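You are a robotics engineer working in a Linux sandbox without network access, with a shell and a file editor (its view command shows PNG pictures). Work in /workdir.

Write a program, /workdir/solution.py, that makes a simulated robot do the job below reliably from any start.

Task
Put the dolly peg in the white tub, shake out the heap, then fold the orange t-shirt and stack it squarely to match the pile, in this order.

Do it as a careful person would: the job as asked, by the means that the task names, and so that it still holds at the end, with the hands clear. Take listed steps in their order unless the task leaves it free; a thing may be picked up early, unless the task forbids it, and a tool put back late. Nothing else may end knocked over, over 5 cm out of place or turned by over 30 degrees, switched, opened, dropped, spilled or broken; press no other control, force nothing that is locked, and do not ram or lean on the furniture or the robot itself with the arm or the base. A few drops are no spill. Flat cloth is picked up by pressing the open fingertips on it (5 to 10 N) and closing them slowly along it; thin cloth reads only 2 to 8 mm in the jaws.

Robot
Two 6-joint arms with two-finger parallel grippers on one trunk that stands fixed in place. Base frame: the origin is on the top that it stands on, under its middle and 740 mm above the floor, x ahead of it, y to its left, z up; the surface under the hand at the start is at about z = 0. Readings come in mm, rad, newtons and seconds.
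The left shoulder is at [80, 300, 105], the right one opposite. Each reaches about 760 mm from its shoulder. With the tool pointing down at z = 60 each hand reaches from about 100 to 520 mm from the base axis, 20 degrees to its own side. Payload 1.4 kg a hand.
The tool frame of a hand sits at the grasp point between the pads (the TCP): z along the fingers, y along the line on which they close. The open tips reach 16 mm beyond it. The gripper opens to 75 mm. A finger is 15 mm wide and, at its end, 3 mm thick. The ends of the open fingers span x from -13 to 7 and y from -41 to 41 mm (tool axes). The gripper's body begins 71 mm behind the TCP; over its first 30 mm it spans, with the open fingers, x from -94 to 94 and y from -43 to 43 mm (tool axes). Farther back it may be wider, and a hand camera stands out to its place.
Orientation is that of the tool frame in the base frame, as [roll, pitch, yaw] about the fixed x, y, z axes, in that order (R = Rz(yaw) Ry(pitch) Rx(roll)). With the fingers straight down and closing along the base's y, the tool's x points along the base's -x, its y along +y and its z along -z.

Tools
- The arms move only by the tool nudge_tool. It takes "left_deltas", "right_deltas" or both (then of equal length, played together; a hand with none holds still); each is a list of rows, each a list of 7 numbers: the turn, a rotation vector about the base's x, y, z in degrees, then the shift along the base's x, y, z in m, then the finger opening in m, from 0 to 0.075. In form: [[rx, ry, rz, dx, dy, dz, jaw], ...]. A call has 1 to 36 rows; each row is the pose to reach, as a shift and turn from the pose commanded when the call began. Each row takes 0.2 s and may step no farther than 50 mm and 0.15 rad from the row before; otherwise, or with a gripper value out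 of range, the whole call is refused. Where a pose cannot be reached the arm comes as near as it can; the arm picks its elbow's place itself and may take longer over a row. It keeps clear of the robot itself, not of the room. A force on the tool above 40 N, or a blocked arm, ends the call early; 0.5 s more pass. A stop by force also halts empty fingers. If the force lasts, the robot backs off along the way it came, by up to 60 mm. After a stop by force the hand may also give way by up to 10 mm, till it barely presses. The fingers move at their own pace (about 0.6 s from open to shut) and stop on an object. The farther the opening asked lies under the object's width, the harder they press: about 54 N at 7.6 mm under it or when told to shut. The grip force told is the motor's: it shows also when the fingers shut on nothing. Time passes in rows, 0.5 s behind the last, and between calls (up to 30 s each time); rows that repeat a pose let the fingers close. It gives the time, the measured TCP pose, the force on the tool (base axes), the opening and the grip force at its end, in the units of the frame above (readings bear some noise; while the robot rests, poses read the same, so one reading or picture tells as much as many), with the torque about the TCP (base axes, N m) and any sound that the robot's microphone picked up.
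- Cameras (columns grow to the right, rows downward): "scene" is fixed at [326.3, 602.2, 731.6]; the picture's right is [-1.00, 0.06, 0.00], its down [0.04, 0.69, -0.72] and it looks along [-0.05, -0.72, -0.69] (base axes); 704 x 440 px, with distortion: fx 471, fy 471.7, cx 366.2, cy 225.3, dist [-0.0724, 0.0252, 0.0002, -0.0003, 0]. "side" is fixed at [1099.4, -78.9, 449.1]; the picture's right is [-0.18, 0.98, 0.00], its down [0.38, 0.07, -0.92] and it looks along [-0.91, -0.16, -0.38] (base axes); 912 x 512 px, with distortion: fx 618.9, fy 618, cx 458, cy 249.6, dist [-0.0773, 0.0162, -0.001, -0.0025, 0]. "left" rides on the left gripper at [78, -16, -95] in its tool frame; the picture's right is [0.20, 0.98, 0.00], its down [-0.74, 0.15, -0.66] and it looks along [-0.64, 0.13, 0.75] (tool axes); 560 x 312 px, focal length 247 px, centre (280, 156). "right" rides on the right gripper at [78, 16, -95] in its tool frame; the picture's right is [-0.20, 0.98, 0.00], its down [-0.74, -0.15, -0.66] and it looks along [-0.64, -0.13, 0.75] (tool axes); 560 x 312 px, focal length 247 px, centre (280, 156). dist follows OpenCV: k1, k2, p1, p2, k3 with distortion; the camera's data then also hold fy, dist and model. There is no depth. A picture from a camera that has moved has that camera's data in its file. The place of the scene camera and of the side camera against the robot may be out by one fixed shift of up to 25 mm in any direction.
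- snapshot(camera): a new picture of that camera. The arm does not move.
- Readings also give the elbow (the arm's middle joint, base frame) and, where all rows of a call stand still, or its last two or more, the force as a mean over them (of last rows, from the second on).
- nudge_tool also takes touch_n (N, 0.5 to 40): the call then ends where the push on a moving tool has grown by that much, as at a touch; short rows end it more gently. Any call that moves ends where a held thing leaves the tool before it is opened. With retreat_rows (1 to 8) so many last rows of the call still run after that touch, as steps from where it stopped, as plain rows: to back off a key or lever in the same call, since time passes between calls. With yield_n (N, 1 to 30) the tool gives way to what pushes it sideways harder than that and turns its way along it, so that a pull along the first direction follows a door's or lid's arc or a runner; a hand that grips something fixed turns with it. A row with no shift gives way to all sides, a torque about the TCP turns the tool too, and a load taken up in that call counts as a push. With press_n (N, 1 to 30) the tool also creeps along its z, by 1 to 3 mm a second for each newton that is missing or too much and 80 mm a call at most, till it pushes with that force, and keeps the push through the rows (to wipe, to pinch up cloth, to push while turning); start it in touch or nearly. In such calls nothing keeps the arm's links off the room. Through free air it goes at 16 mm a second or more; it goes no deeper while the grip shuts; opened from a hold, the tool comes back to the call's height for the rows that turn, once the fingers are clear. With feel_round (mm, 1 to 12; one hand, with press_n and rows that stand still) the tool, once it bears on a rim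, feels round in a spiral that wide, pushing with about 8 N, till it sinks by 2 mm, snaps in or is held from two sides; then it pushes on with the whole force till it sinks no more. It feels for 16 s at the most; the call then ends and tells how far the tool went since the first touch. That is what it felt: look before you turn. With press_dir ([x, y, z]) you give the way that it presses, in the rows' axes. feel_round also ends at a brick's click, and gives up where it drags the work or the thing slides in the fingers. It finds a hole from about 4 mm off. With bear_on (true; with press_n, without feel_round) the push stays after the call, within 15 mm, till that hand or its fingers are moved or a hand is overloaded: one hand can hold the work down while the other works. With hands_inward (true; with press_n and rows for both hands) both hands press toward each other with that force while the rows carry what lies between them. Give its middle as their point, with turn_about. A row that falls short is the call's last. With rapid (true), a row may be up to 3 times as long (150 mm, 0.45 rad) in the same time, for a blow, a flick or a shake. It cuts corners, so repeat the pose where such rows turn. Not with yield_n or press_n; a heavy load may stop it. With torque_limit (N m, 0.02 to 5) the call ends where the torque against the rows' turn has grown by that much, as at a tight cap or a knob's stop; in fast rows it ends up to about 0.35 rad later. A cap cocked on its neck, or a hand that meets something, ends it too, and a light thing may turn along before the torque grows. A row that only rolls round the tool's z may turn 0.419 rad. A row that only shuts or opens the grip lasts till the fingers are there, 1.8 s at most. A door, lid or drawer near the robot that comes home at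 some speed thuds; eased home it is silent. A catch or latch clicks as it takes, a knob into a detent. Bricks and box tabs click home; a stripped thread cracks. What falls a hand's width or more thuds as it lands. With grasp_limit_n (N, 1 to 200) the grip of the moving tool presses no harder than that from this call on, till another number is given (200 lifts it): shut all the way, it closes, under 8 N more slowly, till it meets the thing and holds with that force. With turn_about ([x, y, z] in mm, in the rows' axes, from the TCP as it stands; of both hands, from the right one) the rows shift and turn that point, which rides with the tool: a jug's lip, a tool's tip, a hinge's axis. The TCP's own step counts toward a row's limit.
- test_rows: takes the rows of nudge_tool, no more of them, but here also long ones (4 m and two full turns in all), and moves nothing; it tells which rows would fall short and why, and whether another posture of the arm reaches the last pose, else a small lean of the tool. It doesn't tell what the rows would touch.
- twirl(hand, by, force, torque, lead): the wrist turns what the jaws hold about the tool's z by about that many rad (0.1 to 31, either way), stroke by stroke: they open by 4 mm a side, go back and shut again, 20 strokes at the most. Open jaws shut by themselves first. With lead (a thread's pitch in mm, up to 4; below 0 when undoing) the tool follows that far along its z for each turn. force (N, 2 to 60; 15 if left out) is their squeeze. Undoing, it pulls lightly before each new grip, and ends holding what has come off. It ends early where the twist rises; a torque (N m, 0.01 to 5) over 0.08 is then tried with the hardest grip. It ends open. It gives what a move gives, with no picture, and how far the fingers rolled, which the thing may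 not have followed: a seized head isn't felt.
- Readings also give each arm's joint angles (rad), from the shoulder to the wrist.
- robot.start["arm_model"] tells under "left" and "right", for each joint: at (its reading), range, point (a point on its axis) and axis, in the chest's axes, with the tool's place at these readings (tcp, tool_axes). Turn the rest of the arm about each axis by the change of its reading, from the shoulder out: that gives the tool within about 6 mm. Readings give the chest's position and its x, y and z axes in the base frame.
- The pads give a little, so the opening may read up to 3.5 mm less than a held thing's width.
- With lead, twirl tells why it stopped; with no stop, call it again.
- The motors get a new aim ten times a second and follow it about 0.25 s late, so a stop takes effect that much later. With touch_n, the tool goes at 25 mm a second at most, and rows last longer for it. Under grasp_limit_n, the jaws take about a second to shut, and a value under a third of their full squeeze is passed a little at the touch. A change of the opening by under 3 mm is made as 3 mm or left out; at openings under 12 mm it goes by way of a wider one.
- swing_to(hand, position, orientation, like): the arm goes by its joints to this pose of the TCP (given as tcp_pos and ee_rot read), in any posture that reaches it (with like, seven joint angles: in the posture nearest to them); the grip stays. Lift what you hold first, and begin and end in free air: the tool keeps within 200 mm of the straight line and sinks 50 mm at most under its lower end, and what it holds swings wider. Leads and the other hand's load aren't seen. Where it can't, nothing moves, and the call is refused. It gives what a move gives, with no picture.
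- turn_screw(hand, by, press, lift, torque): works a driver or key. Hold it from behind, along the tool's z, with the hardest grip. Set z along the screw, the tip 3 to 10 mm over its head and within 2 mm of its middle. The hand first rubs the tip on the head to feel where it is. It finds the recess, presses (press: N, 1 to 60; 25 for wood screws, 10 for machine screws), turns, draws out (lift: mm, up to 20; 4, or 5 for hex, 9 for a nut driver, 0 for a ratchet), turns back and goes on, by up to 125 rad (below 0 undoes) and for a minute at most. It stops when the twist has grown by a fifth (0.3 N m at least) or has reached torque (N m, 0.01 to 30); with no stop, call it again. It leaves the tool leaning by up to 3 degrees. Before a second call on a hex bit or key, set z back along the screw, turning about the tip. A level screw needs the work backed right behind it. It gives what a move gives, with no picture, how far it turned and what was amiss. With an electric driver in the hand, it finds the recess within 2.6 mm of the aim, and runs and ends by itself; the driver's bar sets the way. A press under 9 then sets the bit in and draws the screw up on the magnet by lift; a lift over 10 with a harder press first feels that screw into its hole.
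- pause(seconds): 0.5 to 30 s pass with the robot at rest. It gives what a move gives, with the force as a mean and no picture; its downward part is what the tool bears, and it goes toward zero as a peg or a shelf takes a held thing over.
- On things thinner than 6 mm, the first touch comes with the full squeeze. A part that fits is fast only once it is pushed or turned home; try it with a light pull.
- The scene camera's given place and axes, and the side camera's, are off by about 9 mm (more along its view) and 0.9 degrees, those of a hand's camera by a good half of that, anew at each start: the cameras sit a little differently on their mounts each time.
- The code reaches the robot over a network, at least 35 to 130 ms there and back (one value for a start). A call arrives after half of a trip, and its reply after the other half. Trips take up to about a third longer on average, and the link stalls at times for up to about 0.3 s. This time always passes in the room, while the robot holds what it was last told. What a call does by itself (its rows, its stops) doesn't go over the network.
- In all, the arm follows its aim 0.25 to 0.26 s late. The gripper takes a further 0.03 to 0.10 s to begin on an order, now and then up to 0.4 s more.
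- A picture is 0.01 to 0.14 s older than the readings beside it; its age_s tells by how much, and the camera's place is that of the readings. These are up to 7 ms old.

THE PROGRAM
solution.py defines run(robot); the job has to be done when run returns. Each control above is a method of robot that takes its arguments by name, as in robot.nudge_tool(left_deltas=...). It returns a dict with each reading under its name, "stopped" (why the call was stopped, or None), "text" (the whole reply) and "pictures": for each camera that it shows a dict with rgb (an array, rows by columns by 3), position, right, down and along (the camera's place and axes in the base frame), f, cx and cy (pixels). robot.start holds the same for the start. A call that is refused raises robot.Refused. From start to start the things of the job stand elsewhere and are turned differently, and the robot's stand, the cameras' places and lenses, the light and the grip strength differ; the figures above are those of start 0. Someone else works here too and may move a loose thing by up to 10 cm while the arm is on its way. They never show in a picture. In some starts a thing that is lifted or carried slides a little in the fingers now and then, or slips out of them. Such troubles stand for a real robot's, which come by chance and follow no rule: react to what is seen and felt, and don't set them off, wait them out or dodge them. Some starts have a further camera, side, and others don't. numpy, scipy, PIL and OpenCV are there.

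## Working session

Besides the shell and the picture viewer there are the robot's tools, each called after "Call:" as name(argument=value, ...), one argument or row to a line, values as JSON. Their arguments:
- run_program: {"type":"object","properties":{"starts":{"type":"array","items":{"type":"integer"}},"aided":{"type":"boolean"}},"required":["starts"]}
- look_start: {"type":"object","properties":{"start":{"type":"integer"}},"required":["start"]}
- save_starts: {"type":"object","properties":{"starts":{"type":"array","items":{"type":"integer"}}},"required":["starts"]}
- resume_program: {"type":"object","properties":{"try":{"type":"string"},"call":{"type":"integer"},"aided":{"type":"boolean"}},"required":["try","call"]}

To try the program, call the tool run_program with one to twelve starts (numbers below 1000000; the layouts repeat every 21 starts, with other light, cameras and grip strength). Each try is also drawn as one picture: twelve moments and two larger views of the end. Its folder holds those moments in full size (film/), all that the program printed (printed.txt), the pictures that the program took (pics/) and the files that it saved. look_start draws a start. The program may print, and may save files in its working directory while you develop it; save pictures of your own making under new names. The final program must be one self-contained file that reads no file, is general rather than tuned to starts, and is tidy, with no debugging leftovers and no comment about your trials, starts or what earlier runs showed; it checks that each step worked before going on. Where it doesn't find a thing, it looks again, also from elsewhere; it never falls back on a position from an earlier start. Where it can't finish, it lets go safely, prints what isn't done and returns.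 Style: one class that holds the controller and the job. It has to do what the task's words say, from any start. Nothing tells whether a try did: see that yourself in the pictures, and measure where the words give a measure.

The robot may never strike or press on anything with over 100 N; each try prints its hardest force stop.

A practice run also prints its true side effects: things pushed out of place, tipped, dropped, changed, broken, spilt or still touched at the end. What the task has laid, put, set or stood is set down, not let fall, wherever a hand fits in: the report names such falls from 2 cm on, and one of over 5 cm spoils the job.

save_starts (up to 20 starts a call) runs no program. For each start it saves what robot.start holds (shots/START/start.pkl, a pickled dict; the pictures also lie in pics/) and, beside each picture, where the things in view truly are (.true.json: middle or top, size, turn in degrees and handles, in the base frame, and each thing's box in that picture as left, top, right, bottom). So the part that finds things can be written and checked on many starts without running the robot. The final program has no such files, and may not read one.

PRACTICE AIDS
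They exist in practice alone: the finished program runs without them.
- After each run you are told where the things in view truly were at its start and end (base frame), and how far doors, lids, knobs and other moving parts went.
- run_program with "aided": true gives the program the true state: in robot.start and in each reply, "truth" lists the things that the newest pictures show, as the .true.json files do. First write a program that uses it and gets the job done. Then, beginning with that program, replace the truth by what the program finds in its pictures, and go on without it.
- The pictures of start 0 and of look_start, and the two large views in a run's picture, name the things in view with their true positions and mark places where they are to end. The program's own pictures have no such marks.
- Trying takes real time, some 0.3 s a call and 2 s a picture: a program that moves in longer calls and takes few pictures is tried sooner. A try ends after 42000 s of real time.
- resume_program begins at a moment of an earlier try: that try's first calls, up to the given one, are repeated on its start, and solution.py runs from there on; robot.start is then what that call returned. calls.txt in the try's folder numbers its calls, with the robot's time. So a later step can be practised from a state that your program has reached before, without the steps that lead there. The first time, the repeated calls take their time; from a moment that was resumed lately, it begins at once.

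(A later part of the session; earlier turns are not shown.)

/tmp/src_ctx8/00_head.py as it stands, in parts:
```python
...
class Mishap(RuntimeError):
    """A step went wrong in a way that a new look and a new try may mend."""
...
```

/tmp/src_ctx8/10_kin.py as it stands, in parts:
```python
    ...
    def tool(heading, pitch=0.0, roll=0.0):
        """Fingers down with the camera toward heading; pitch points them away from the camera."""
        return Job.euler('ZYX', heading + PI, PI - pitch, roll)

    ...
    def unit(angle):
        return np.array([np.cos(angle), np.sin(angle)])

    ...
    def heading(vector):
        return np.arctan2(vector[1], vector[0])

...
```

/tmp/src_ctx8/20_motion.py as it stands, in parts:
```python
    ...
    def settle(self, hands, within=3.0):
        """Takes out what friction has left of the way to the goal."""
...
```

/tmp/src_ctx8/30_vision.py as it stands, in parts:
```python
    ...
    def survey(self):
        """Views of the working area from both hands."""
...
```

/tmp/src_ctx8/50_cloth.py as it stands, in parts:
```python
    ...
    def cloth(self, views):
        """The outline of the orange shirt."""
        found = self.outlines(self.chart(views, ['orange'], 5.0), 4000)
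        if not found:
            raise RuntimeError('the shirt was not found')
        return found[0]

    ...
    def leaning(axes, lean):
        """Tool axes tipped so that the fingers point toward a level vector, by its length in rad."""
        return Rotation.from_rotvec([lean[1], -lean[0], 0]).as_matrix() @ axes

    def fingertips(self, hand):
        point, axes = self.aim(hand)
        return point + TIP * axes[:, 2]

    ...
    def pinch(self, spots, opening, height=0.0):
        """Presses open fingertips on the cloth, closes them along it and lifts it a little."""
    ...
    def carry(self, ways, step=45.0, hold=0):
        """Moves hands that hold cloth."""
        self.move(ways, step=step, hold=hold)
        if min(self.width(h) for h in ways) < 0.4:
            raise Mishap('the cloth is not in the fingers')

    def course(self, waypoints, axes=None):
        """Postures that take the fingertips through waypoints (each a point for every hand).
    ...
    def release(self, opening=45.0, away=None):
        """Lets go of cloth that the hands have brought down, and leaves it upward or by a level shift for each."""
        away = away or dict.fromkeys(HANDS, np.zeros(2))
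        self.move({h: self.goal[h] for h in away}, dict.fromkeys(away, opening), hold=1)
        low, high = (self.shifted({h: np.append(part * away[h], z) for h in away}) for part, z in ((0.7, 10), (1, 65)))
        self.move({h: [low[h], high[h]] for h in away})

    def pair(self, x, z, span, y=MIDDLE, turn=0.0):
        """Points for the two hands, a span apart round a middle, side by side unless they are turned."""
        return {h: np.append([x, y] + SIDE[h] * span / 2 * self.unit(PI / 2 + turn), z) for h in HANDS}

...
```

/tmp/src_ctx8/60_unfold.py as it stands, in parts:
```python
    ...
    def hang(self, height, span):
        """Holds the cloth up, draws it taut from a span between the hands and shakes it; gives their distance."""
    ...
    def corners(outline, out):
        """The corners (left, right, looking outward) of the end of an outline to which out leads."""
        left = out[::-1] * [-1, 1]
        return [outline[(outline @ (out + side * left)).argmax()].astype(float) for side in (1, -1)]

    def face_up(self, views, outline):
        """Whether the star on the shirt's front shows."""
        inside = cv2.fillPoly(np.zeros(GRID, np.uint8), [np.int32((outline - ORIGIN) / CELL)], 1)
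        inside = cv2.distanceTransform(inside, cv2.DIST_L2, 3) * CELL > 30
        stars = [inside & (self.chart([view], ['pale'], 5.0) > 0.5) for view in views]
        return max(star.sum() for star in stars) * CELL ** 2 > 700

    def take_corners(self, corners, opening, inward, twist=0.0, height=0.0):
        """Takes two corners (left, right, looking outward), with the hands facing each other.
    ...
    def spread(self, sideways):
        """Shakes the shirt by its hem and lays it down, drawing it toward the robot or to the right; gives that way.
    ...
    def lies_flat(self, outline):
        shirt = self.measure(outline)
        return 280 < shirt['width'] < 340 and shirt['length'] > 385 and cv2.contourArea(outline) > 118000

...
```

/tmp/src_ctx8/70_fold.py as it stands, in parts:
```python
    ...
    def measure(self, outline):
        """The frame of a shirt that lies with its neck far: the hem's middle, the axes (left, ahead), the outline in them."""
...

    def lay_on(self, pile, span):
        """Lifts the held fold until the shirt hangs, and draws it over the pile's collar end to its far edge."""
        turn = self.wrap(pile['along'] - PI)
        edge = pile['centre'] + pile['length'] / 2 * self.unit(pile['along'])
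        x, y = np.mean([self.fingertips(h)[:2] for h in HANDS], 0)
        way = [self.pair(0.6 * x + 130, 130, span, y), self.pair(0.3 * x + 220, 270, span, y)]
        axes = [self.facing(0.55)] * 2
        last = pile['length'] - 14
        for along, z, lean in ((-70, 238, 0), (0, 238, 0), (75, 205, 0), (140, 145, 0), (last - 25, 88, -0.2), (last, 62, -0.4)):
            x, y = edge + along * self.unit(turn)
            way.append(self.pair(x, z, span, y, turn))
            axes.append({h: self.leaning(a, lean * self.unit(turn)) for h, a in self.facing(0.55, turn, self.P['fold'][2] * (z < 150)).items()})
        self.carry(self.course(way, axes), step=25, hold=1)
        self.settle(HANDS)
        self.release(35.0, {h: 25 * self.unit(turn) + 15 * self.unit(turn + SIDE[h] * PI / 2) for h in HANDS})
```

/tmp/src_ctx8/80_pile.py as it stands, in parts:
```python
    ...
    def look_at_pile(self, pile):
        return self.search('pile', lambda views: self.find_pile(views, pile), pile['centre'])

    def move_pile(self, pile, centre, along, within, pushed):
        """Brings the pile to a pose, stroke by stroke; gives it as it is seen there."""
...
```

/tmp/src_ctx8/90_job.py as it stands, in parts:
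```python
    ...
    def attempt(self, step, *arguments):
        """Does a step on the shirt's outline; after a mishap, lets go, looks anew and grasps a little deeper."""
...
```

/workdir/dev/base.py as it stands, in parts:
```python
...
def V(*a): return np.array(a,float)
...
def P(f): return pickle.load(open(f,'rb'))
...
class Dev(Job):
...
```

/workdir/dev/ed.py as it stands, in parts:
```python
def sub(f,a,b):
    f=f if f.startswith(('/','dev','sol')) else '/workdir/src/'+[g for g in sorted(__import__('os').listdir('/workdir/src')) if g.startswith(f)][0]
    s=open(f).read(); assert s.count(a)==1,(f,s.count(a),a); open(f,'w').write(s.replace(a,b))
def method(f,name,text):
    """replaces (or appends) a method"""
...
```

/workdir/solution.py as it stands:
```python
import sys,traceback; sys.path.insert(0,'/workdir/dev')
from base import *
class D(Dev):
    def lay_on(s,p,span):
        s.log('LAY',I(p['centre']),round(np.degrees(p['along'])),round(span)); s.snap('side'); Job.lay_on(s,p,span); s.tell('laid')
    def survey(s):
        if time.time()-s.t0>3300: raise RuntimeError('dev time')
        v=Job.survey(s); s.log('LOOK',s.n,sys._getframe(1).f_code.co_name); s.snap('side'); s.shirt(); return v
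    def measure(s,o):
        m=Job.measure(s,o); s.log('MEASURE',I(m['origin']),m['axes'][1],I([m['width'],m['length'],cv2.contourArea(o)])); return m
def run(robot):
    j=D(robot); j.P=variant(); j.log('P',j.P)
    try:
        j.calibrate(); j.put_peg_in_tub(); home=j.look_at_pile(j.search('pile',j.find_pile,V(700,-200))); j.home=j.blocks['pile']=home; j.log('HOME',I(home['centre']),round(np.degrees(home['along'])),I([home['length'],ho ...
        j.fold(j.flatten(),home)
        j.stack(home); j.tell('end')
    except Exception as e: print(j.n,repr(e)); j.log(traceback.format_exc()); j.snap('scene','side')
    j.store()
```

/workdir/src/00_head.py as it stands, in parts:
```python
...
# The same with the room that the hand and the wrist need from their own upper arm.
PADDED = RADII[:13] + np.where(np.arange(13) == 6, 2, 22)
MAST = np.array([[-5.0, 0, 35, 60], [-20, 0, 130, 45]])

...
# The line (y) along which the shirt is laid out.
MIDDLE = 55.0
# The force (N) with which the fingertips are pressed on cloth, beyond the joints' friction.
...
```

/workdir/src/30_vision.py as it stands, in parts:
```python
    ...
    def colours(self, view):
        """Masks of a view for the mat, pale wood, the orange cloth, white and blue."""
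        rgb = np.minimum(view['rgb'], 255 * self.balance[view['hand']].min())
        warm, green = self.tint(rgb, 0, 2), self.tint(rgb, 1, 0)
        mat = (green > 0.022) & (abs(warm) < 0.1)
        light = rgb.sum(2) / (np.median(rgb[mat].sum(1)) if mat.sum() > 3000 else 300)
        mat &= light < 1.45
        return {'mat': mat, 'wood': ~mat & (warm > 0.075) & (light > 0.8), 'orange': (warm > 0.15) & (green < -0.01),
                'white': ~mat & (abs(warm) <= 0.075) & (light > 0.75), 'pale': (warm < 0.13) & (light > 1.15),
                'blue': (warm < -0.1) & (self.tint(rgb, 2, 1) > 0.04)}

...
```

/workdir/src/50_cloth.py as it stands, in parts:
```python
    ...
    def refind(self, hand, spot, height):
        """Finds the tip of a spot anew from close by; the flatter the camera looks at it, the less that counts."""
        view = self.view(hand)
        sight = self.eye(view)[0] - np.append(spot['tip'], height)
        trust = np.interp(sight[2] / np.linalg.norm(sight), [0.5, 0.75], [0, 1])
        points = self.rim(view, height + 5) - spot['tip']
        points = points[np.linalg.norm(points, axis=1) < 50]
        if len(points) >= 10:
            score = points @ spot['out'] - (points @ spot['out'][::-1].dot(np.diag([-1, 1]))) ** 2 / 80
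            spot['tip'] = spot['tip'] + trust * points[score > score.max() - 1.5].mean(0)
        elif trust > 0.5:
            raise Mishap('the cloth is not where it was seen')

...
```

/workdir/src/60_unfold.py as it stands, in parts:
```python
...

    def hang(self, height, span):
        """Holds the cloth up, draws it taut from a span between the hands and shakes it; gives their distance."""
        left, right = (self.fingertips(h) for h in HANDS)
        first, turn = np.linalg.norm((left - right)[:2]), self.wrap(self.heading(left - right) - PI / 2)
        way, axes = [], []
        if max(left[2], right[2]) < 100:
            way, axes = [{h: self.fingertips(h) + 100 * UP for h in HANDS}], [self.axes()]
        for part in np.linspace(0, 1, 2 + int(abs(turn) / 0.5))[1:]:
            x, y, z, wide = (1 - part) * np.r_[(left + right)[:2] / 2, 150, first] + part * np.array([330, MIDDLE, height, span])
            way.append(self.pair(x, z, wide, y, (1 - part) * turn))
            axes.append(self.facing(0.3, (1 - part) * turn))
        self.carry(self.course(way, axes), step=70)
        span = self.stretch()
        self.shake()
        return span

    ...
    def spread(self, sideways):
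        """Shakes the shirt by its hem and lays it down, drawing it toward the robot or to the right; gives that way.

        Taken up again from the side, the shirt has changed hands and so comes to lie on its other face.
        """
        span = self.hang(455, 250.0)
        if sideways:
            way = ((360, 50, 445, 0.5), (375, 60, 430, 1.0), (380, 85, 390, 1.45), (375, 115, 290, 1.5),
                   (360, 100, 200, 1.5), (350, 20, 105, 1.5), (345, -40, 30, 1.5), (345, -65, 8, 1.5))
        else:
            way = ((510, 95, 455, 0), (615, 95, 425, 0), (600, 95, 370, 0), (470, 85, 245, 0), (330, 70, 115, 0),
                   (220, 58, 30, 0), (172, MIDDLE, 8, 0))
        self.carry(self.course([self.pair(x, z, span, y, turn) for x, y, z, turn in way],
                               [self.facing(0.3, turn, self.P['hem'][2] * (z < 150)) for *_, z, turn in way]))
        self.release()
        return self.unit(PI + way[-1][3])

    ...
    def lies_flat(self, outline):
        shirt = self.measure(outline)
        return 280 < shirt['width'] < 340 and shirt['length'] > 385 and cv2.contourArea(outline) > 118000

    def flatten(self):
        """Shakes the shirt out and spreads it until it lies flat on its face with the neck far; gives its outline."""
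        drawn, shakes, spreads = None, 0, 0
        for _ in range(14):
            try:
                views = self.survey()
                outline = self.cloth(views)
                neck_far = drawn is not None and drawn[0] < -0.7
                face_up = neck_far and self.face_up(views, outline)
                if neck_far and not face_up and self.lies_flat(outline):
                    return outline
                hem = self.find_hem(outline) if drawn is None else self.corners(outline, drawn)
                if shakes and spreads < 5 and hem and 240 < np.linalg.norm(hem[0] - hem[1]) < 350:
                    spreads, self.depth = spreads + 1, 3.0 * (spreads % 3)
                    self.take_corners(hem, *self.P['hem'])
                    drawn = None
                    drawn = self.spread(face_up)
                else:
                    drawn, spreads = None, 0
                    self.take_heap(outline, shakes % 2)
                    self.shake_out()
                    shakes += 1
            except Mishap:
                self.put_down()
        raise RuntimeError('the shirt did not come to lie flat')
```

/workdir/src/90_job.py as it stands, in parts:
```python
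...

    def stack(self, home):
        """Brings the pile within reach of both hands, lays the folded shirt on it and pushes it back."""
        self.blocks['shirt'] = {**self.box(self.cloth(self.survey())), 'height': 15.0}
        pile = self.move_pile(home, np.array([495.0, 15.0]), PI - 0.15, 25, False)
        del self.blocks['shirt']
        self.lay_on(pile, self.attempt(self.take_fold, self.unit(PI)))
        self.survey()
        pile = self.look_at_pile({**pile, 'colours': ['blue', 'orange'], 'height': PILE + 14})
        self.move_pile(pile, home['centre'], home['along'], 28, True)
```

```bash
cd /workdir; cat dev/base.py dev/ed.py dev/dry.py dev/sv.py dev/st.sh dev/last.sh; cat /tmp/dr.py; ls runs | tail -30; cat queue.txt
```

```text
"""development wrapper: builds Job from src/, logs, stores state for resuming"""
import sys,glob,os,time,pickle,copy
sys.path.insert(0,'/workdir/dev')
SRC=''.join(open(f).read() for f in sorted(glob.glob('/workdir/src/*.py')))
exec(compile(SRC,'job','exec'))
np.set_printoptions(precision=2,suppress=True,linewidth=200)
def I(v): return '('+','.join(str(int(round(float(a)))) for a in v)+')'
def V(*a): return np.array(a,float)
def startno(): return int(os.getcwd().split('start')[-1].split('_')[0])
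def P(f): return pickle.load(open(f,'rb'))
class Tap:
    """counts and logs the robot's calls"""
    def __init__(s,robot,job): s.r=robot; s.job=job; s.start=robot.start; s.Refused=robot.Refused
    def __getattr__(s,name):
        def call(**kw):
            j=s.job; r=getattr(s.r,name)(**kw); j.n+=1; j.truth=r.get('truth') or j.truth
            if name!='nudge_tool': j.store()
            if name=='snapshot':
                c=kw['camera']; pic=dict(r['pictures'][c]); cv2.imwrite(f'p{j.n:03d}_{c}.png',pic['rgb'][...,::-1])
                pic.update(balance=j.balance.get(c),arms=[j.balls(h,j.joints(h)) for h in HANDS],cam=c,truth=r.get('truth'),error=copy.deepcopy(j.error),reading={h:j.reading(h) for h in HANDS},jaw={h:j.width(h) for h in HANDS}); pickle.dump(pic,open(f'p{j.n:03d}_{c}.pkl','wb'))
            elif name!='nudge_tool': j.log(f'[{j.n}] {name}',r['text'][:200].replace('\n',' '))
            return r
        return call
class Dev(Job):
    SKIP=('robot','state','out','t0','hist','truth')
    def __init__(s,robot,resume=None):
        s.n=0; s.truth=robot.start.get('truth'); s.t0=time.time(); s.out=open('log.txt','w',buffering=1); s.hist={}; s.fresh=False
        Job.__init__(s,Tap(robot,s))
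        if resume:
            s.__dict__.update(P(f'/workdir/runs/{resume[0]}/st{resume[1]:03d}.pkl'))
            s.n=resume[1]
    def store(s):
        d={k:v for k,v in s.__dict__.items() if k not in s.SKIP and k!='SKIP'}; pickle.dump(d,open(f'st{s.n:03d}.pkl','wb'))
    def log(s,*a): print(*a,file=s.out)
    def send(s,commands,jaws,**o):
        try: Job.send(s,commands,jaws,**o)
        finally: s.note(commands); s.store()
    def note(s,commands):
        r=s.state; f=sys._getframe(2); names=[]
        while f and len(names)<2:
            if f.f_code.co_name not in('move','<dictcomp>','run','g','carry'): names.append(f.f_code.co_name)
            if f.f_code.co_name=='run': break
            f=f.f_back
        txt=f"[{s.n}] {'<'.join(names)} t={r['time_s']:.0f}/{time.time()-s.t0:.0f} {r['stopped'] or ''}"
        for h in commands: txt+=f" |{h[0]} {I(s.place(h))} e{I(s.place(h)-s.aim(h)[0])} F{I(r[h+'_contact_force'])} w={r[h+'_grip_width']}"
        s.log(txt)
        for l in r['text'].split('\n'):
            if not l.startswith(('left_','right_','time_s','chest','left joints','right joints')): s.log('     >',l)
        with open('dyn.pkl','ab') as o: pickle.dump((s.n,{h:(s.command[h],s.reading(h),r[h+'_contact_force'],r[h+'_wrist_torque'],s.lead[h]) for h in commands}),o)
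    def refind(s,h,spot,z):
        t=spot['tip'].copy()
        try: Job.refind(s,h,spot,z)
        finally: s.log('    refind',h,I(t),I(spot['tip']-t))
    def tell(s,what=''):
        T={}
        for c in ('scene','side'):
            s.snap(c); T.update({t['name']:t for t in s.truth or []})
        s.log('TRUE',what,*[f"{n.split()[1]} {I(t['centre'][:2])} {t['yaw']:.0f}" for n,t in T.items() if n.startswith('folded')],*[f"orange {' '.join(map(I,t['corners']))} neck {I(t['neck'])}" for n,t in T.items() if n.startswith('orange')])
    def stroke(s,p,h,a,b,hd,pushed):
        s.log('STROKE',h,'pile',I(p['centre']),round(np.degrees(p['along'])),I([p['length'],p['width']]),'at',I(a),'by',I(b-a),'heading',round(np.degrees(hd)))
        try: Job.stroke(s,p,h,a,b,hd,pushed)
        finally: s.tell()
    def put_down(s): s.log('MISHAP',sys.exc_info()[1]); print(s.n,sys.exc_info()[1]); Job.put_down(s)
    def watch(s,*names):
        for name in names:
            def g(*a,name=name,f=getattr(s,name),**k):
                try: return f(*a,**k)
                finally: s.log('    after',name); s.snap('scene'); s.shirt()
            setattr(s,name,g); s.SKIP=s.SKIP+(name,)
    def snap(s,*cams):
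        for c in cams:
            try: s.robot.snapshot(camera=c)
            except s.robot.Refused: pass
    def shirt(s):
        for t in (s.truth or []):
            if t['name'].startswith('orange'): s.log('    own',*map(I,t['own_corners']),'neck',I(t['neck']),'open',t['lies_open'],'top',t['top_z'],'box',*map(I,t['corners'])); return t
def offline(run,call=None):
    j=Job.__new__(Job); f=sorted(glob.glob(f'/workdir/runs/{run}/st*.pkl'))[-1] if call is None else f'/workdir/runs/{run}/st{call:03d}.pkl'
    j.__dict__.update(P(f)); j.log=print; return j
def asview(f):
    p=P(f); h=p['cam']; return {'hand':h,'rgb':cv2.GaussianBlur(p['rgb'].astype(np.float32),(0,0),0.7)*np.float32(p.get('balance',1)),'reading':p['reading'][h],'shut':p['jaw'][h]<1,'truth':p['truth'],'arms':p.get('arms',[])}
def variant():
    """takes the next entry of /workdir/queue.txt"""
    import fcntl
    with open('/workdir/queue.txt','r+') as f:
        fcntl.flock(f,fcntl.LOCK_EX); l=f.read().strip().split('\n'); f.seek(0); f.truncate(); f.write('\n'.join(l[1:])+'\n')
    print(l[0]); return eval('dict('+l[0]+')')
def sub(f,a,b):
    f=f if f.startswith(('/','dev','sol')) else '/workdir/src/'+[g for g in sorted(__import__('os').listdir('/workdir/src')) if g.startswith(f)][0]
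    s=open(f).read(); assert s.count(a)==1,(f,s.count(a),a); open(f,'w').write(s.replace(a,b))
def method(f,name,text):
    """replaces (or appends) a method"""
    import re,os
    f='/workdir/src/'+[g for g in sorted(os.listdir('/workdir/src')) if g.startswith(f)][0]
    s=open(f).read(); m=re.search(r'(    @staticmethod\n)?    def '+name+r'\(.*?(?=\n    (def |@|# -)|\Z)',s,re.S)
    text=text.strip('\n')+'\n' if text else ''
    s=s[:m.start()]+text+s[m.end()+(0 if text else 1):] if m else s+'\n'+text
    open(f,'w').write(s)
"""dry.py start run call: mock with refind switched off; reports arm gaps"""
import sys; sys.path.insert(0,'/workdir/dev')
from mock import *
import base
base.Dev.refind=lambda s,h,p,z:None
base.Dev.stretch=lambda s:(lambda d:290 if d<300 else 490)(s.place('left')[1]-s.place('right')[1])
note=base.Dev.note
import numpy as np
def pathgap(s,c):
    n=len(next(iter(c.values()))); return min(s.gap(*[s.balls(h,np.array(c[h][i])+s.error[h][:6] if h in c else s.goal[h]) for h in HANDS]) for i in range(n)), min(s.headroom(s.balls(h,np.array(c[h])+s.error[h][:6])[:,1:13],RADII[1:13]).min() for h in c), min((lambda b:s.gap(b[:,:13],b[:,-3:],PADDED,RADII[-3:]).min())(s.balls(h,np.array(c[h])+s.error[h][:6])) for h in c)
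def n2(s,c):
    note(s,c); s.log('      gap',I(pathgap(s,c)),*[I(100*s.aim(h)[1][:,2])+I(100*s.aim(h)[1][:,0]) for h in c])
base.Dev.note=n2
k=sys.argv[1]; d=f'/tmp/mock_start{k}'; os.makedirs(d,exist_ok=True); os.chdir(d)
m=Mock(int(k)%21,(sys.argv[2],int(sys.argv[3])) if len(sys.argv)>3 else None); runpy.run_path(os.environ.get('SOL','/workdir/solution.py'))['run'](m)
import re; print(re.sub(r' e\([^)]*\) F\([^)]*\)| w=[\d.]+| t=\S+','',open('log.txt').read().replace('\n      gap',' gap')))
"""sv.py run:call ... : fused survey (4 views ending at or before call) with outline"""
import sys; sys.path.insert(0,'/workdir/dev')
from show import *
def views(run,call=999,n=6):
    fs=[f for f in sorted(glob.glob(f'/workdir/runs/{run}/p*.pkl')) if int(f.split('/')[-1][1:4])<=call and f.endswith(('left.pkl','right.pkl'))]
    return [asview(f) for f in fs[-n:]]
def fused(j,vs,z=5):
    r,c=np.indices(GRID); x,y=ORIGIN[0]+CELL*c,ORIGIN[1]+CELL*r; tot=np.zeros(GRID+(3,)); W=np.zeros(GRID)
    for v in vs:
        e=j.eye(v)[0]; im=j.from_above(v,np.where(j.hidden(v)[...,None],np.nan,v['rgb']),z); w=np.isfinite(im[...,0])/((x-e[0])**2+(y-e[1])**2+e[2]**2)**6*1e30
        tot+=np.nan_to_num(im)*w[...,None]; W+=w
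    return tot/np.maximum(W,1e-30)[...,None]
if __name__=='__main__':
    ims=[]; k=float(os.environ.get('S',1)); X=eval(os.environ.get('X','(60,720)')); Y=eval(os.environ.get('Y','(-340,400)'))
    for a in sys.argv[1:]:
        run,call,n=(a.split(':')+['',''])[:3]; j=offline(run); vs=views(run,int(call or 999),int(n or 6))
        try: o=j.cloth(vs); hem=j.find_hem(o) or []
        except RuntimeError: o=np.zeros((1,2)); hem=[]
        ims.append(disp(fused(j,vs),X,Y,k,vs[-1]['truth'],hem,[o] if os.environ.get('O') else []))
    montage(ims,'/workdir/view/a.png',min(len(ims),max(1,1650//ims[0].shape[1])),None,sys.argv[1:])
#!/bin/bash
# st.sh run stage starts...: montage of the surveys of a stage (flatten/attempt/stack)
r=$1; s=$2; shift 2; a=""
for k in "$@"; do for n in $(awk -v s="$s" '/^LOOK/ && $3 ~ s {print $2}' /workdir/runs/${r}_start$k/log.txt | sed -n "${P:-p}"); do a="$a ${r}_start$k:$n"; done; done
python3 /workdir/dev/sv.py $a
#!/bin/bash
# last.sh [first call]: logs of the newest batch
cd /workdir; date +%T; n=$(ls runs | tail -1 | cut -c1-3)
for r in runs/${RUN:-$n}_*${K}; do echo "== $r"; awk -v a=${1:-0} '/^\[[0-9]+\]/{n=substr($1,2)+0} n>=a' $r/log.txt | grep -E -e "${G:-.}" | cut -c1-${W:-170}; tail -n 6 $r/printed.txt | cut -c1-200; done
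import sys,traceback; sys.path.insert(0,'/workdir/dev')
from base import *
def run(robot):
    j=Dev(robot,('033_start11',159)); j.P=eval('dict('+os.environ['PP']+')')
    o=j.cloth(j.survey()); shirt=j.measure(o)
    j.take_corners([V(470,200),V(490,-100)],*j.P['hem']); j.spread(False)
    for h in HANDS[::-1]:
        j.survey()
        if j.P.get('corner'): j.fold_corner(o,shirt,h); j.survey()
        j.fold_sleeve(o,shirt,h)
    j.survey()
    rect=lambda a,b,c,d:np.float32([[x,y] for x in np.arange(a,b,2) for y in (c,d)])
    j.fold_hem(rect(160,580,-50,150),210); j.survey()
    j.draw_near(rect(360,580,-45,145)); j.survey()
    p={'centre':V(495,15),'along':PI-.15,'length':225,'width':185,'height':42}; j.blocks['pile']=p
    j.lay_on(p,j.take_fold(rect(130,350,-85,105),j.unit(PI)))
030_start9
031_start0
031_start13
031_start20
031_start3
031_start5
031_start9
032_start1
033_start0
033_start1
033_start11
033_start13
033_start17
033_start2
033_start4
033_start5
033_start7
033_start9
034_start1
034_start11
034_start12
034_start15
034_start16
034_start17
034_start18
034_start22
034_start25
034_start32
034_start4
034_start9
```

View /workdir/start0/pics/000_scene.png

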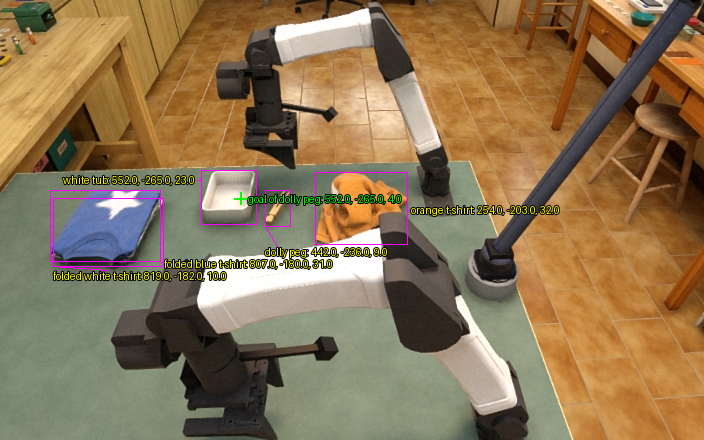

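```bash
cd /workdir; cat > /tmp/e1.py <<'EOF'
import sys; sys.path.insert(0,'/workdir/dev')
from ed import *
sub('00',"np.where(np.arange(13) == 6, 2, 22)","np.where(np.arange(13) == 6, 2, 32)")
sub('00',"MAST = np.array([[-5.0, 0, 35, 60], [-20, 0, 130, 45]])","MAST = np.array([[-5.0, 0, 35, 60], [-20, 0, 130, 45], [BASE_X, BASE_Y, 40, 55], [BASE_X, -BASE_Y, 40, 55]])")
sub('30',"'wood': ~mat & (warm > 0.075) & (light > 0.8),","'wood': ~mat & (warm > 0.075) & (green > -0.115) & (light > 0.8),")
method('50','spot','''
    def spot(self, tip, out, offset, axes, play=80.0):
        """A grasp at an offset from a tip of the outline; out leads off the cloth, play lets the tip wander along its edge."""
        out = out / np.linalg.norm(out)
        return {'tip': np.array(tip, float), 'out': out, 'offset': offset - self.depth * out, 'axes': axes, 'play': play}
''')
sub('50',"** 2 / 80","** 2 / spot['play']")
method('50','facing','''
    def facing(self, lean, turn=0.0, inside=False):
        """Tools side by side that lean toward each other, with the cameras outside or the left one inside."""
        return {'left': self.tool(turn - PI / 2, -lean) if inside else self.tool(turn + PI / 2, lean),
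                'right': self.tool(turn - PI / 2, lean)}
''')
sub('60',"def hang(self, height, span):","def hang(self, height, span, inside=False):")
sub('60',"axes.append(self.facing(0.3, (1 - part) * turn))","axes.append(self.facing(0.3, (1 - part) * turn, inside))")
method('60','take_corners','''
    def take_hem(self, corners):
        """Takes the hem's corners (left, right, looking outward), with the hands facing each other."""
        left = (corners[0] - corners[1]) / np.linalg.norm(corners[0] - corners[1])
        out, sides = left[::-1] * [1, -1], [(corners[0], left), (corners[1], -left)]
        sides = sides if left @ [0.6, 1] > 0 else sides[::-1]
        axes = self.facing(0.25, self.heading(sides[0][1]) - PI / 2)
        self.pinch({hand: self.spot(tip, side + out, -14 * out - 13 * side, axes[hand])
                    for hand, (tip, side) in zip(HANDS, sides)}, 30.0)
''')
sub('60',"self.take_corners(hem, *self.P['hem'])","self.take_hem(hem)")
sub('60',"[self.facing(0.3, turn, self.P['hem'][2] * (z < 150)) for *_, z, turn in way]","[self.facing(0.3, turn) for *_, turn in way]")
sub('60',"""((510, 95, 455, 0), (615, 95, 425, 0), (600, 95, 370, 0), (470, 85, 245, 0), (330, 70, 115, 0),
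                   (220, 58, 30, 0), (172, MIDDLE, 8, 0))""","""((515, 85, 455, 0), (622, 85, 425, 0), (608, 85, 370, 0), (480, 75, 245, 0), (340, 60, 115, 0),
                   (230, 48, 30, 0), (182, MIDDLE, 8, 0))""")
sub('00',"MIDDLE = 55.0","MIDDLE = 45.0")
sub('60',"shirt['length'] > 385","shirt['length'] > 370")
sub('60',"lies flat on its face with the neck far","lies flat on its back with the neck far")
sub('60',"""                face_up = neck_far and self.face_up(views, outline)
                if neck_far and not face_up and self.lies_flat(outline):""","""                face_down = neck_far and not self.face_up(views, outline)
                if neck_far and not face_down and self.lies_flat(outline):""")
sub('60',"self.spread(face_up)","self.spread(face_down)")
for n in 'turn_over fold_corner fold_sleeve fold_hem take_fold draw_near lay_on'.split(): method('70',n,'')
method('70','side','''
    def side(self, outline, out):
        """The middle of the straight side of an outline to which out leads, and the direction square to that side."""
        left = out[::-1] * [-1, 1]
        u, v = outline @ left, outline @ out
        stations = np.linspace(u.min(), u.max(), 24)[3:-3]
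        reach = np.array([v[abs(u - s) < 4].max() for s in stations])
        slope = np.median((reach[9:] - reach[:9]) / (stations[9:] - stations[:9]))
        middle = stations.mean() * left + np.median(reach - slope * (stations - stations.mean())) * out
        return middle, (out - slope * left) / np.hypot(1, slope)
''')
method('70','crossing','''
    @staticmethod
    def crossing(outline, point, along):
        """Where a line enters and leaves an outline; the end to which it leads comes first."""
        v = ((outline - point) @ along)[abs((outline - point) @ (along[::-1] * [-1, 1])) < 3]
        if len(v) < 2:
            raise Mishap('the shirt does not lie as it should')
        return point + v.max() * along, point + v.min() * along
''')
method('70','take_line','''
    def take_line(self, ends, axes, opening, inward):
        """Takes the ends (for the left hand, for the right) of a line across the shirt; gives the distance of the hands."""
        out = (ends[0] - ends[1]) / np.linalg.norm(ends[0] - ends[1])
        self.pinch({h: self.spot(end, SIDE[h] * out, -inward * SIDE[h] * out, axes[h], 8.0) for h, end in zip(HANDS, ends)}, opening)
        return np.linalg.norm(self.fingertips('left') - self.fingertips('right'))
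''')
method('70','tuck_left','''
    def tuck_left(self, outline):
        """Hangs the shirt from the line of its first fold and lays it across the table on the short flap, neck to the left."""
        shirt = self.measure(outline)
        left, ahead = shirt['axes']
        ends = self.crossing(outline, shirt['origin'] + 99 * left, ahead)
        span = self.take_line(ends, self.facing(0.0, self.heading(ahead) - PI / 2, True), *self.P['t1'])
        span = self.hang(370, span - 10, True)
        way = ((500, 375), (530, 335), (445, 220), (355, 120), (280, 55), (225, 28), (180, 8))
        axes = self.facing(0.3, 0.0, True)
        self.carry(self.course([self.pair(x, z, span, 0.0) for x, z in way],
                               [{h: self.leaning(a, [self.P['trail'] * (z < 100), 0]) for h, a in axes.items()} for _, z in way]))
        self.release(30.0)
''')
method('70','tuck_right','''
    def tuck_right(self, outline):
        """Lifts the line of the second fold until the flap beyond it hangs, and lays it back on that flap."""
        middle, near = self.side(outline, self.unit(PI))
        turn = self.heading(-near)
        ends = self.crossing(outline, middle - 195 * near, self.unit(turn + PI / 2))
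        axes = self.facing(0.25, turn)
        span = self.take_line(ends, axes, *self.P['t2'])
        held = np.mean([self.fingertips(h)[:2] for h in HANDS], 0)
        way = self.P['way']
        self.carry(self.course([self.pair((held + d * near)[0], z, span + 6, (held + d * near)[1], turn) for d, z in way],
                               [{h: self.leaning(a, self.P['trail'] * (z < 60) * near) for h, a in axes.items()} for _, z in way]), step=35)
        self.release(30.0)
''')
method('70','take_strip','''
    def take_strip(self, outline, length):
        """Takes both sides of the strip at a length from its collar; gives the distance of the hands."""
        middle, near = self.side(outline, self.unit(PI))
        collar = near[::-1] * [1, -1]
        ends = self.crossing(outline, middle + (((outline - middle) @ collar).max() - length) * collar, near)
        return self.take_line(ends, self.astride(self.heading(collar)), *self.P['t3'])
''')
method('70','astride','''
    def astride(self, collar):
        """Tools that hold the sides of a strip whose collar has a heading, the left hand on its left."""
        twist, lean = self.P['twist'], self.P['lean']
        return {h: self.leaning(self.tool(collar + SIDE[h] * twist + PI * (h == 'right') - 2 * twist * 0), -SIDE[h] * lean * self.unit(collar + PI / 2)) for h in HANDS}
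''')
method('70','lay_on','''
    def lay_on(self, pile, span):
        """Lifts the held strip until its halves hang, and draws it over the pile from the collar's end to the other."""
        turn, collar = pile['along'], self.unit(pile['along'])
        edge = pile['centre'] + pile['length'] / 2 * collar
        x, y = np.mean([self.fingertips(h)[:2] for h in HANDS], 0)
        way = [self.pair(x, 130, span, y, turn), self.pair(x + 30, 280, span, y, turn)]
        for along, z in ((-10, 300), (0, 262), (70, 205), (140, 135), (195, 80), (pile['length'] - 8, 58)):
            x, y = edge - along * collar
            way.append(self.pair(x, z, span, y, turn))
        self.carry(self.course(way, self.astride(turn)), step=25, hold=1)
        self.settle(HANDS)
        self.release(35.0, {h: 20 * self.unit(turn + SIDE[h] * PI / 2) - 10 * collar for h in HANDS})
''')
method('90','fold','''
    def fold(self):
        """Folds both sides of the flat shirt under, which leaves a strip that lies across the table."""
        self.attempt(self.tuck_left)
        self.attempt(self.tuck_right)
''')
method('90','stack','''
    def stack(self, home):
        """Brings the pile within reach of both hands, folds the strip onto it and pushes it back."""
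        outline = self.cloth(self.survey())
        self.blocks['shirt'] = {**self.box(outline), 'height': 15.0}
        beside = np.array([self.side(outline, self.unit(0))[0][0] + 135, 0.0])
        pile = self.move_pile(home, beside, np.clip(home['along'], 1.4, 1.75), 25, False)
        del self.blocks['shirt']
        self.lay_on(pile, self.attempt(self.take_strip, pile['length'] + 5))
        self.survey()
        pile = self.look_at_pile({**pile, 'colours': ['blue', 'orange'], 'height': PILE + 14})
        self.move_pile(pile, home['centre'], home['along'], 28, True)
''')
EOF
python3 /tmp/e1.py; cat src/70_fold.py | head -30; cat dev/mock.py; grep -E "^\[(20|40|60|80|100|120|140|160)\]" runs/034_start4/log.txt | cut -c1-100
```

```text
    # ---- Folding ----

    def measure(self, outline):
        """The frame of a shirt that lies with its neck far: the hem's middle, the axes (left, ahead), the outline in them."""
        points, turn = outline.astype(float), 0.0
        for _ in range(3):
            axes = np.array([self.unit(turn + PI / 2), self.unit(turn)])
            u, v = axes @ points.T
            collar = np.mean([points[(v + 0.15 * side * u).argmax()] for side in (1, -1)], 0)
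            band = (v > v.min() + 60) & (v < v.min() + 160)
            middle = (u[band].min() + u[band].max()) / 2
            sides = [np.median(u[band & side]) for side in (u > middle, u < middle)]
            turn = self.heading(collar - np.array([np.mean(sides), v.min() + 110]) @ axes)
        hem = np.median(v[(v < v.min() + 60) & (abs(u - middle) < 70)])
        return {'origin': np.array([np.mean(sides), hem]) @ axes, 'axes': axes,
                'width': sides[0] - sides[1], 'length': collar @ axes[1] - hem}


    def side(self, outline, out):
        """The middle of the straight side of an outline to which out leads, and the direction square to that side."""
        left = out[::-1] * [-1, 1]
        u, v = outline @ left, outline @ out
        stations = np.linspace(u.min(), u.max(), 24)[3:-3]
        reach = np.array([v[abs(u - s) < 4].max() for s in stations])
        slope = np.median((reach[9:] - reach[:9]) / (stations[9:] - stations[:9]))
        middle = stations.mean() * left + np.median(reach - slope * (stations - stations.mean())) * out
        return middle, (out - slope * left) / np.hypot(1, slope)

    @staticmethod
"""kinematic stand-in for the robot: checks row limits and reach"""
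import sys,os,pickle,runpy,json,glob
sys.path.insert(0,'/workdir/dev')
from base import *
class Refused(Exception): pass
class Mock:
    Refused=Refused
    def __init__(s,k,state=None):
        s.start=P(f'/workdir/shots/{k}/start.pkl'); s.t=0; s.state=state
        s.truth=json.load(open(f'/workdir/shots/{k}/pics/000_scene.true.json'))['things']; s.start['truth']=s.truth
        s.q={h:np.delete(np.array(s.start[h+'_joint angles']),2) for h in HANDS}; s.jaw={h:75. for h in HANDS}
        if state:
            d=P(f'/workdir/runs/{state[0]}/st{state[1]:03d}.pkl'); s.q,s.jaw=dict(d['command']),dict(d['jaw']); s.start.update(s.reply())
    def reply(s):
        r={'stopped':None,'text':'left_','time_s':round(s.t,1),'truth':s.truth}
        for h in HANDS: r.update({h+'_contact_force':[0,0,0],h+'_wrist_torque':[0,0,0],h+'_grip_width':max(s.jaw[h],4),h+'_joint angles':list(np.insert(s.q[h],2,0))})
        return r
    def nudge_tool(s,left_deltas=None,right_deltas=None,rapid=False,**kw):
        k=3 if rapid else 1
        for h,rows in (('left',left_deltas),('right',right_deltas)):
            if rows is None: continue
            assert 1<=len(rows)<=36; a=p0,R0=Job.forward(h,s.q[h])
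            for i,w in enumerate(rows):
                b=(p0+1000*np.array(w[3:6]),Rotation.from_rotvec(w[:3],degrees=True).as_matrix()@R0)
                assert np.linalg.norm(a[0]-b[0])<=50*k and Rotation.from_matrix(a[1]@b[1].T).magnitude()<=0.15*k and 0<=w[6]<=0.075,(h,i,w)
                q,m=Job.inverse(h,*b); assert m>-0.16,(h,i,b[0],q); a=b; assert 'rapid' not in kw
                low=min((b[0][2]+b[1][2]@BODY.T).min(),b[0][2]+20)
                if low<3: print('low',h,I(b[0]),round(low),file=sys.stderr)
            s.q[h]=q; s.jaw[h]=1000*rows[-1][6]; n=len(rows)
        s.t+=0.2*n+0.5
        return s.reply()
    def pause(s,seconds): s.t+=seconds; return s.reply()
    def snapshot(s,camera):
        pic=s.start['pictures'].get(camera,s.start['pictures']['left'])
        if s.state and camera in HANDS:
            f=[f for f in sorted(glob.glob(f'/workdir/runs/{s.state[0]}/p*_{camera}.pkl')) if abs(P(f)['reading'][camera]-s.q[camera]).max()<0.08 and int(f.split('/')[-1][1:4])<=s.state[1]]
            if f: pic=P(f[-1])
        return {'pictures':{camera:pic},'truth':s.truth,'stopped':None,'text':''}
if __name__=='__main__':
    state=(sys.argv[2],int(sys.argv[3])) if len(sys.argv)>3 else None
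    for k in sys.argv[1].split(','):
        d=f'/tmp/mock_start{k}'; os.makedirs(d,exist_ok=True); os.chdir(d)
        m=Mock(int(k)%21,state); runpy.run_path('/workdir/solution.py')['run'](m); print('mock ok',k,round(m.t),'s',file=sys.stderr)
[20] calibrate t=17/24  |l (330,243,366) e(-5,-3,5) F(-1,1,-2) w=0.0 |r (333,-113,337) e(-1,3,-1) F(
[40] search<put_peg_in_tub t=39/56  |r (579,-355,221) e(0,-3,3) F(-5,1,-3) w=16.0
[80] pinch<take_heap t=82/163  |l (333,-149,55) e(-2,5,5) F(-4,7,1) w=40.5
[100] stretch<hang t=120/889  |l (315,276,432) e(-4,0,-2) F(0,-2,3) w=2.0 |r (319,-169,428) e(-3,0,-
[140] release<spread t=190/1682  |l (179,210,23) e(6,-6,-1) F(2,0,2) w=45.2 |r (177,-98,22) e(5,8,-2
```

```bash
cd /workdir; cat > /tmp/e2.py <<'EOF'
import sys; sys.path.insert(0,'/workdir/dev')
from ed import *
sub('70',"\n\n\n    def side","\n\n    def side")
method('70','astride','''
    def astride(self, collar):
        """Tools that hold the sides of a strip whose collar has a heading, the left hand on its left."""
        return {h: self.tool(collar + PI * (h == 'right') + self.P['twist'], self.P['lean']) for h in HANDS}
''')
EOF
python3 /tmp/e2.py
cat > /tmp/dr.py <<'EOF'
import sys,traceback; sys.path.insert(0,'/workdir/dev')
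from base import *
def run(robot):
    j=Dev(robot,('033_start7',163)); j.P=eval('dict('+os.environ['PP']+')')
    o=j.cloth(j.survey()); print(j.measure(o))
    j.take_hem([V(470,200),V(490,-100)]); j.spread(False); j.survey()
    j.tuck_left(o); j.survey()
    rect=lambda a,b,c,d:np.float32([[x,y] for x in np.arange(a,b,2) for y in (c,d)]+[[x,y] for y in np.arange(c,d,2) for x in (a,b)])
    j.tuck_right(rect(175,430,-217,217)); j.survey()
    p={'centre':V(505,0),'along':PI/2,'length':229,'width':189,'height':42}; j.blocks['pile']=p
    j.lay_on(p,j.take_strip(rect(175,370,-217,217),234))
EOF
SOL=/tmp/dr.py PP="t1=(32,18),t2=(32,18),t3=(40,14),trail=0.0,twist=0,lean=0.2,way=((50,85),(120,150),(180,150),(150,90),(95,48),(45,24),(12,8))" python3 dev/dry.py 7 033_start7 163 2>&1 | grep -v survey
```

```text
low left (452,191,-29) -9
low right (477,-95,-28) -8
low left (452,191,-29) -9
low left (452,191,-29) -9
low left (452,191,-29) -9
low left (452,191,-29) -9
low right (477,-95,-28) -8
low right (477,-95,-28) -8
low right (477,-95,-28) -8
low right (477,-95,-28) -8
low left (496,156,-20) 0
low left (496,156,-20) 0
low left (507,152,-35) -15
low left (505,152,-53) -33
low right (167,153,-23) -3
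low right (167,152,-39) -19
low left (505,152,-53) -33
low left (505,152,-53) -33
low left (505,152,-53) -33
low left (505,152,-53) -33
low right (167,152,-39) -19
low right (167,152,-39) -19
low right (167,152,-39) -19
low right (167,152,-39) -19
low left (366,204,-17) 3
low left (366,204,-17) 3
low left (366,204,-17) 3
low left (366,204,-17) 3
low left (366,204,-17) 3
low left (183,2,-25) -5
low right (358,-27,-21) -1
low left (183,2,-25) -5
low left (183,2,-25) -5
low left (183,2,-25) -5
low left (183,2,-25) -5
low right (358,-27,-21) -1
low right (358,-27,-21) -1
low right (358,-27,-21) -1
low right (358,-27,-21) -1
{'origin': array([137.44,  60.33]), 'axes': array([[ 0.03,  1.  ],
       [ 1.  , -0.03]]), 'width': np.float64(304.6230160446247), 'length': np.float64(431.7948604229954)}
[173] send<pinch  |l (458,189,60) |r (478,-91,60) gap (104,73,79) (2,-25,-97)(-6,97,-25) (-2,25,-97)(6,-97,-25)
[174] send<pinch  |l (458,190,40) |r (478,-90,48) gap (106,60,183) (2,-25,-97)(-6,97,-25) (-2,25,-97)(6,-97,-25)
[175] send<pinch  |l (446,194,-5) |r (466,-97,-9) gap (106,15,176) (-2,-23,-97)(-7,97,-23) (-6,22,-97)(5,-97,-23)
[176] send<pinch  |l (447,193,-28) |r (467,-97,-36) gap (111,0,172) (-2,-23,-97)(-7,97,-23) (-6,22,-97)(5,-97,-23)
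[177] send<pinch  |l (447,193,-28) |r (467,-97,-36) gap (111,0,172) (-2,-23,-97)(-7,97,-23) (-6,22,-97)(5,-97,-23)
[178] send<pinch  |l (457,190,51) |r (475,-92,51) gap (108,34,179) (2,-25,-97)(-6,97,-25) (-2,25,-97)(6,-97,-25)
[179] send<hang  |l (307,179,466) |r (309,-94,466) gap (103,100,168) (69,-57,-45)(21,75,-63) (52,74,-44)(27,-62,-74)
[180] send<shake  |l (319,178,459) |r (322,-91,458) gap (208,100,165) (69,-57,-45)(21,75,-63) (52,74,-44)(27,-62,-74)
[181] send<spread  |l (185,195,21) |r (184,-104,22) gap (105,100,6) (-7,-30,-95)(1,95,-30) (-6,27,-96)(0,-96,-27)
[182] send<release  |l (185,195,21) |r (184,-104,22) gap (129,100,6) (-7,-30,-95)(1,95,-30) (-6,27,-96)(0,-96,-27)
[183] send<release  |l (182,197,94) |r (183,-106,96) gap (125,100,11) (-7,-30,-95)(1,95,-30) (-6,27,-96)(0,-96,-27)
[184] send<rise  |l (182,198,172) |r (182,-107,171) gap (120,100,43) (-7,-30,-95)(1,95,-30) (-6,27,-96)(0,-96,-27)
[194] send<pinch  |l (525,149,58) |r (159,158,58) gap (31,100,161) (49,-16,-85)(-83,20,-52) (-36,16,-92)(-91,18,38)
[195] send<pinch  |l (524,148,38) |r (160,159,51) gap (34,100,178) (50,-15,-85)(-83,19,-52) (-26,13,-95)(-95,15,28)
[196] send<pinch  |l (491,158,-20) |r (163,150,-13) gap (28,100,172) (41,-10,-90)(-88,21,-43) (-21,3,-98)(-96,17,21)
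[197] send<pinch  |l (501,155,-53) |r (163,148,-44) gap (28,100,166) (42,-10,-90)(-88,21,-43) (-21,3,-98)(-96,17,21)
[198] send<pinch  |l (501,155,-53) |r (163,148,-44) gap (31,100,166) (42,-10,-90)(-88,21,-43) (-21,3,-98)(-96,17,21)
[199] send<pinch  |l (524,149,49) |r (156,159,53) gap (39,100,174) (51,-13,-85)(-83,18,-52) (-22,12,-97)(-96,16,24)
[200] send<hang  |l (312,232,377) |r (321,-146,378) gap (27,100,71) (65,-34,-68)(-6,-91,40) (55,50,-67)(8,-83,-56)
[201] send<shake  |l (320,234,378) |r (320,-146,378) gap (243,100,140) (65,-34,-68)(-6,-91,40) (55,50,-67)(8,-83,-56)
[202] send<tuck_left  |l (170,249,21) |r (184,-250,21) gap (258,100,-8) (-28,-29,-92)(-11,-94,33) (-13,23,-96)(-3,-97,-23)
[203] send<release  |l (170,249,21) |r (184,-250,21) gap (307,100,-8) (-28,-29,-92)(-11,-94,33) (-13,23,-96)(-3,-97,-23)
[204] send<release  |l (182,251,93) |r (180,-251,95) gap (309,100,0) (-28,-29,-92)(-11,-94,33) (-13,23,-96)(-3,-97,-23)
[205] send<rise  |l (180,251,174) |r (178,-253,175) gap (292,100,12) (38,-10,-92)(-31,-95,-2) (24,29,-93)(-6,-95,-32)
[215] send<pinch  |l (372,204,62) |r (372,-204,62) gap (223,100,49) (0,-25,-97)(0,97,-25) (0,25,-97)(0,-97,-25)
[216] send<pinch  |l (371,204,42) |r (371,-204,42) gap (226,95,146) (0,-25,-97)(0,97,-25) (0,25,-97)(0,-97,-25)
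[217] send<pinch  |l (360,207,1) |r (360,-207,1) gap (226,78,137) (-3,-24,-97)(-1,97,-24) (-3,24,-97)(-1,-97,-24)
[218] send<pinch  |l (362,207,-16) |r (362,-207,-16) gap (230,71,134) (-3,-24,-97)(-1,97,-24) (-3,24,-97)(-1,-97,-24)
[219] send<pinch  |l (362,207,-16) |r (362,-207,-16) gap (230,71,134) (-3,-24,-97)(-1,97,-24) (-3,24,-97)(-1,-97,-24)
[220] send<pinch  |l (371,203,49) |r (371,-203,49) gap (226,89,142) (0,-25,-97)(0,97,-25) (0,25,-97)(0,-97,-25)
[221] send<tuck_right  |l (369,202,24) |r (369,-202,24) gap (225,94,40) (2,-24,-97)(0,97,-25) (2,24,-97)(0,-97,-24)
[222] send<release  |l (369,202,24) |r (369,-202,24) gap (229,94,136) (2,-24,-97)(0,97,-25) (2,24,-97)(0,-97,-24)
[223] send<release  |l (357,205,97) |r (357,-205,97) gap (234,100,138) (2,-24,-97)(0,97,-25) (2,24,-97)(0,-97,-24)
[224] send<rise  |l (356,206,170) |r (356,-206,170) gap (233,100,145) (2,-24,-97)(0,97,-25) (2,24,-97)(0,-97,-24)
[234] send<pinch  |l (188,-11,61) |r (357,-21,61) gap (31,68,85) (10,-46,-88)(-10,88,-47) (0,33,-94)(4,-94,-33)
[235] send<pinch  |l (188,-10,41) |r (356,-21,41) gap (41,52,86) (9,-43,-90)(-11,89,-44) (0,32,-95)(2,-95,-32)
[236] send<pinch  |l (178,18,-5) |r (343,-35,-5) gap (36,35,71) (4,-35,-94)(-13,93,-35) (-4,25,-97)(2,-97,-25)
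[237] send<pinch  |l (182,7,-25) |r (348,-31,-28) gap (47,18,88) (4,-35,-94)(-13,93,-35) (-4,25,-97)(2,-97,-25)
[238] send<pinch  |l (182,7,-25) |r (348,-31,-28) gap (47,18,88) (4,-35,-94)(-13,93,-35) (-4,25,-97)(2,-97,-25)
[239] send<pinch  |l (188,-11,48) |r (355,-21,50) gap (31,42,87) (6,-41,-91)(-11,90,-41) (-1,29,-96)(3,-96,-29)
[240] send<lay_on  |l (424,-32,123) |r (581,-51,124) gap (27,70,90) (6,-59,-80)(2,80,-59) (18,53,-83)(3,-84,-53)
[241] send<lay_on  |l (422,-107,72) |r (579,-123,56) gap (30,23,200) (6,-59,-80)(2,80,-59) (18,53,-83)(3,-84,-53)
[242] send<settle  |l (419,-86,70) |r (592,-107,87) gap (44,35,203) (6,-59,-80)(2,80,-59) (18,53,-83)(3,-84,-53)
[243] send<release  |l (419,-86,70) |r (592,-107,87) gap (44,35,203) (6,-59,-80)(2,80,-59) (18,53,-83)(3,-84,-53)
[244] send<release  |l (393,-108,147) |r (614,-129,153) gap (44,33,203) (7,-62,-78)(2,78,-63) (33,55,-77)(7,-82,-56)
```

```bash
cd /workdir; grep -h MEASURE runs/034*/log.txt | sort | uniq | head -30; grep -H "release<spread" runs/033_start7/log.txt runs/034_start4/log.txt| cut -c1-170; S=0.7 python3 dev/sv.py 033_start7:163 033_start13:164 033_start5:150
```

```text
MEASURE (146,35) [1.   0.08] (311,435,137998)
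MEASURE (151,69) [ 1.   -0.01] (324,430,139616)
MEASURE (154,52) [1.   0.03] (309,414,129316)
MEASURE (154,56) [1.   0.07] (318,402,126796)
MEASURE (155,62) [0.99 0.13] (321,405,129896)
MEASURE (158,64) [ 1.   -0.03] (315,417,133722)
MEASURE (161,54) [1.   0.09] (310,404,129304)
MEASURE (163,49) [1.   0.03] (304,403,126568)
MEASURE (165,55) [1.   0.06] (321,406,136584)
MEASURE (169,58) [1.   0.03] (305,412,132344)
MEASURE (170,39) [ 1. -0.] (310,428,139358)
runs/033_start7/log.txt:[152] release<spread t=209/1331  |l (182,227,24) e(9,-6,0) F(1,1,2) w=44.8 |r (178,-116,23) e(5,7,0) F(2,2,0) w=45.1
runs/033_start7/log.txt:[153] release<spread t=211/1338  |l (177,229,87) e(4,-4,-1) F(0,3,-1) w=44.8 |r (175,-119,90) e(2,4,1) F(1,-1,-1) w=45.1
runs/033_start7/log.txt:[178] release<spread t=255/1654  |l (174,-64,26) e(0,-14,4) F(1,0,4) w=44.8 |r (511,-78,22) e(0,0,-2) F(-2,0,1) w=44.8
runs/033_start7/log.txt:[179] release<spread t=256/1664  |l (173,-53,88) e(0,-2,1) F(0,0,-2) w=45.1 |r (508,-80,84) e(-3,-1,-5) F(2,1,-1) w=44.8
runs/033_start7/log.txt:[204] release<spread t=299/1947  |l (181,220,24) e(8,-3,1) F(1,0,1) w=45.1 |r (176,-106,24) e(3,6,1) F(1,1,1) w=44.8
runs/033_start7/log.txt:[205] release<spread t=301/1957  |l (173,222,89) e(0,-1,1) F(1,1,-3) w=45.1 |r (173,-112,90) e(0,1,1) F(1,0,-2) w=44.8
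runs/034_start4/log.txt:[140] release<spread t=190/1682  |l (179,210,23) e(6,-6,-1) F(2,0,2) w=45.2 |r (177,-98,22) e(5,8,-2) F(1,2,2) w=44.5
runs/034_start4/log.txt:[141] release<spread t=191/1695  |l (177,214,89) e(4,-2,0) F(1,1,-1) w=45.2 |r (176,-102,90) e(3,3,1) F(0,-1,-1) w=44.5
```

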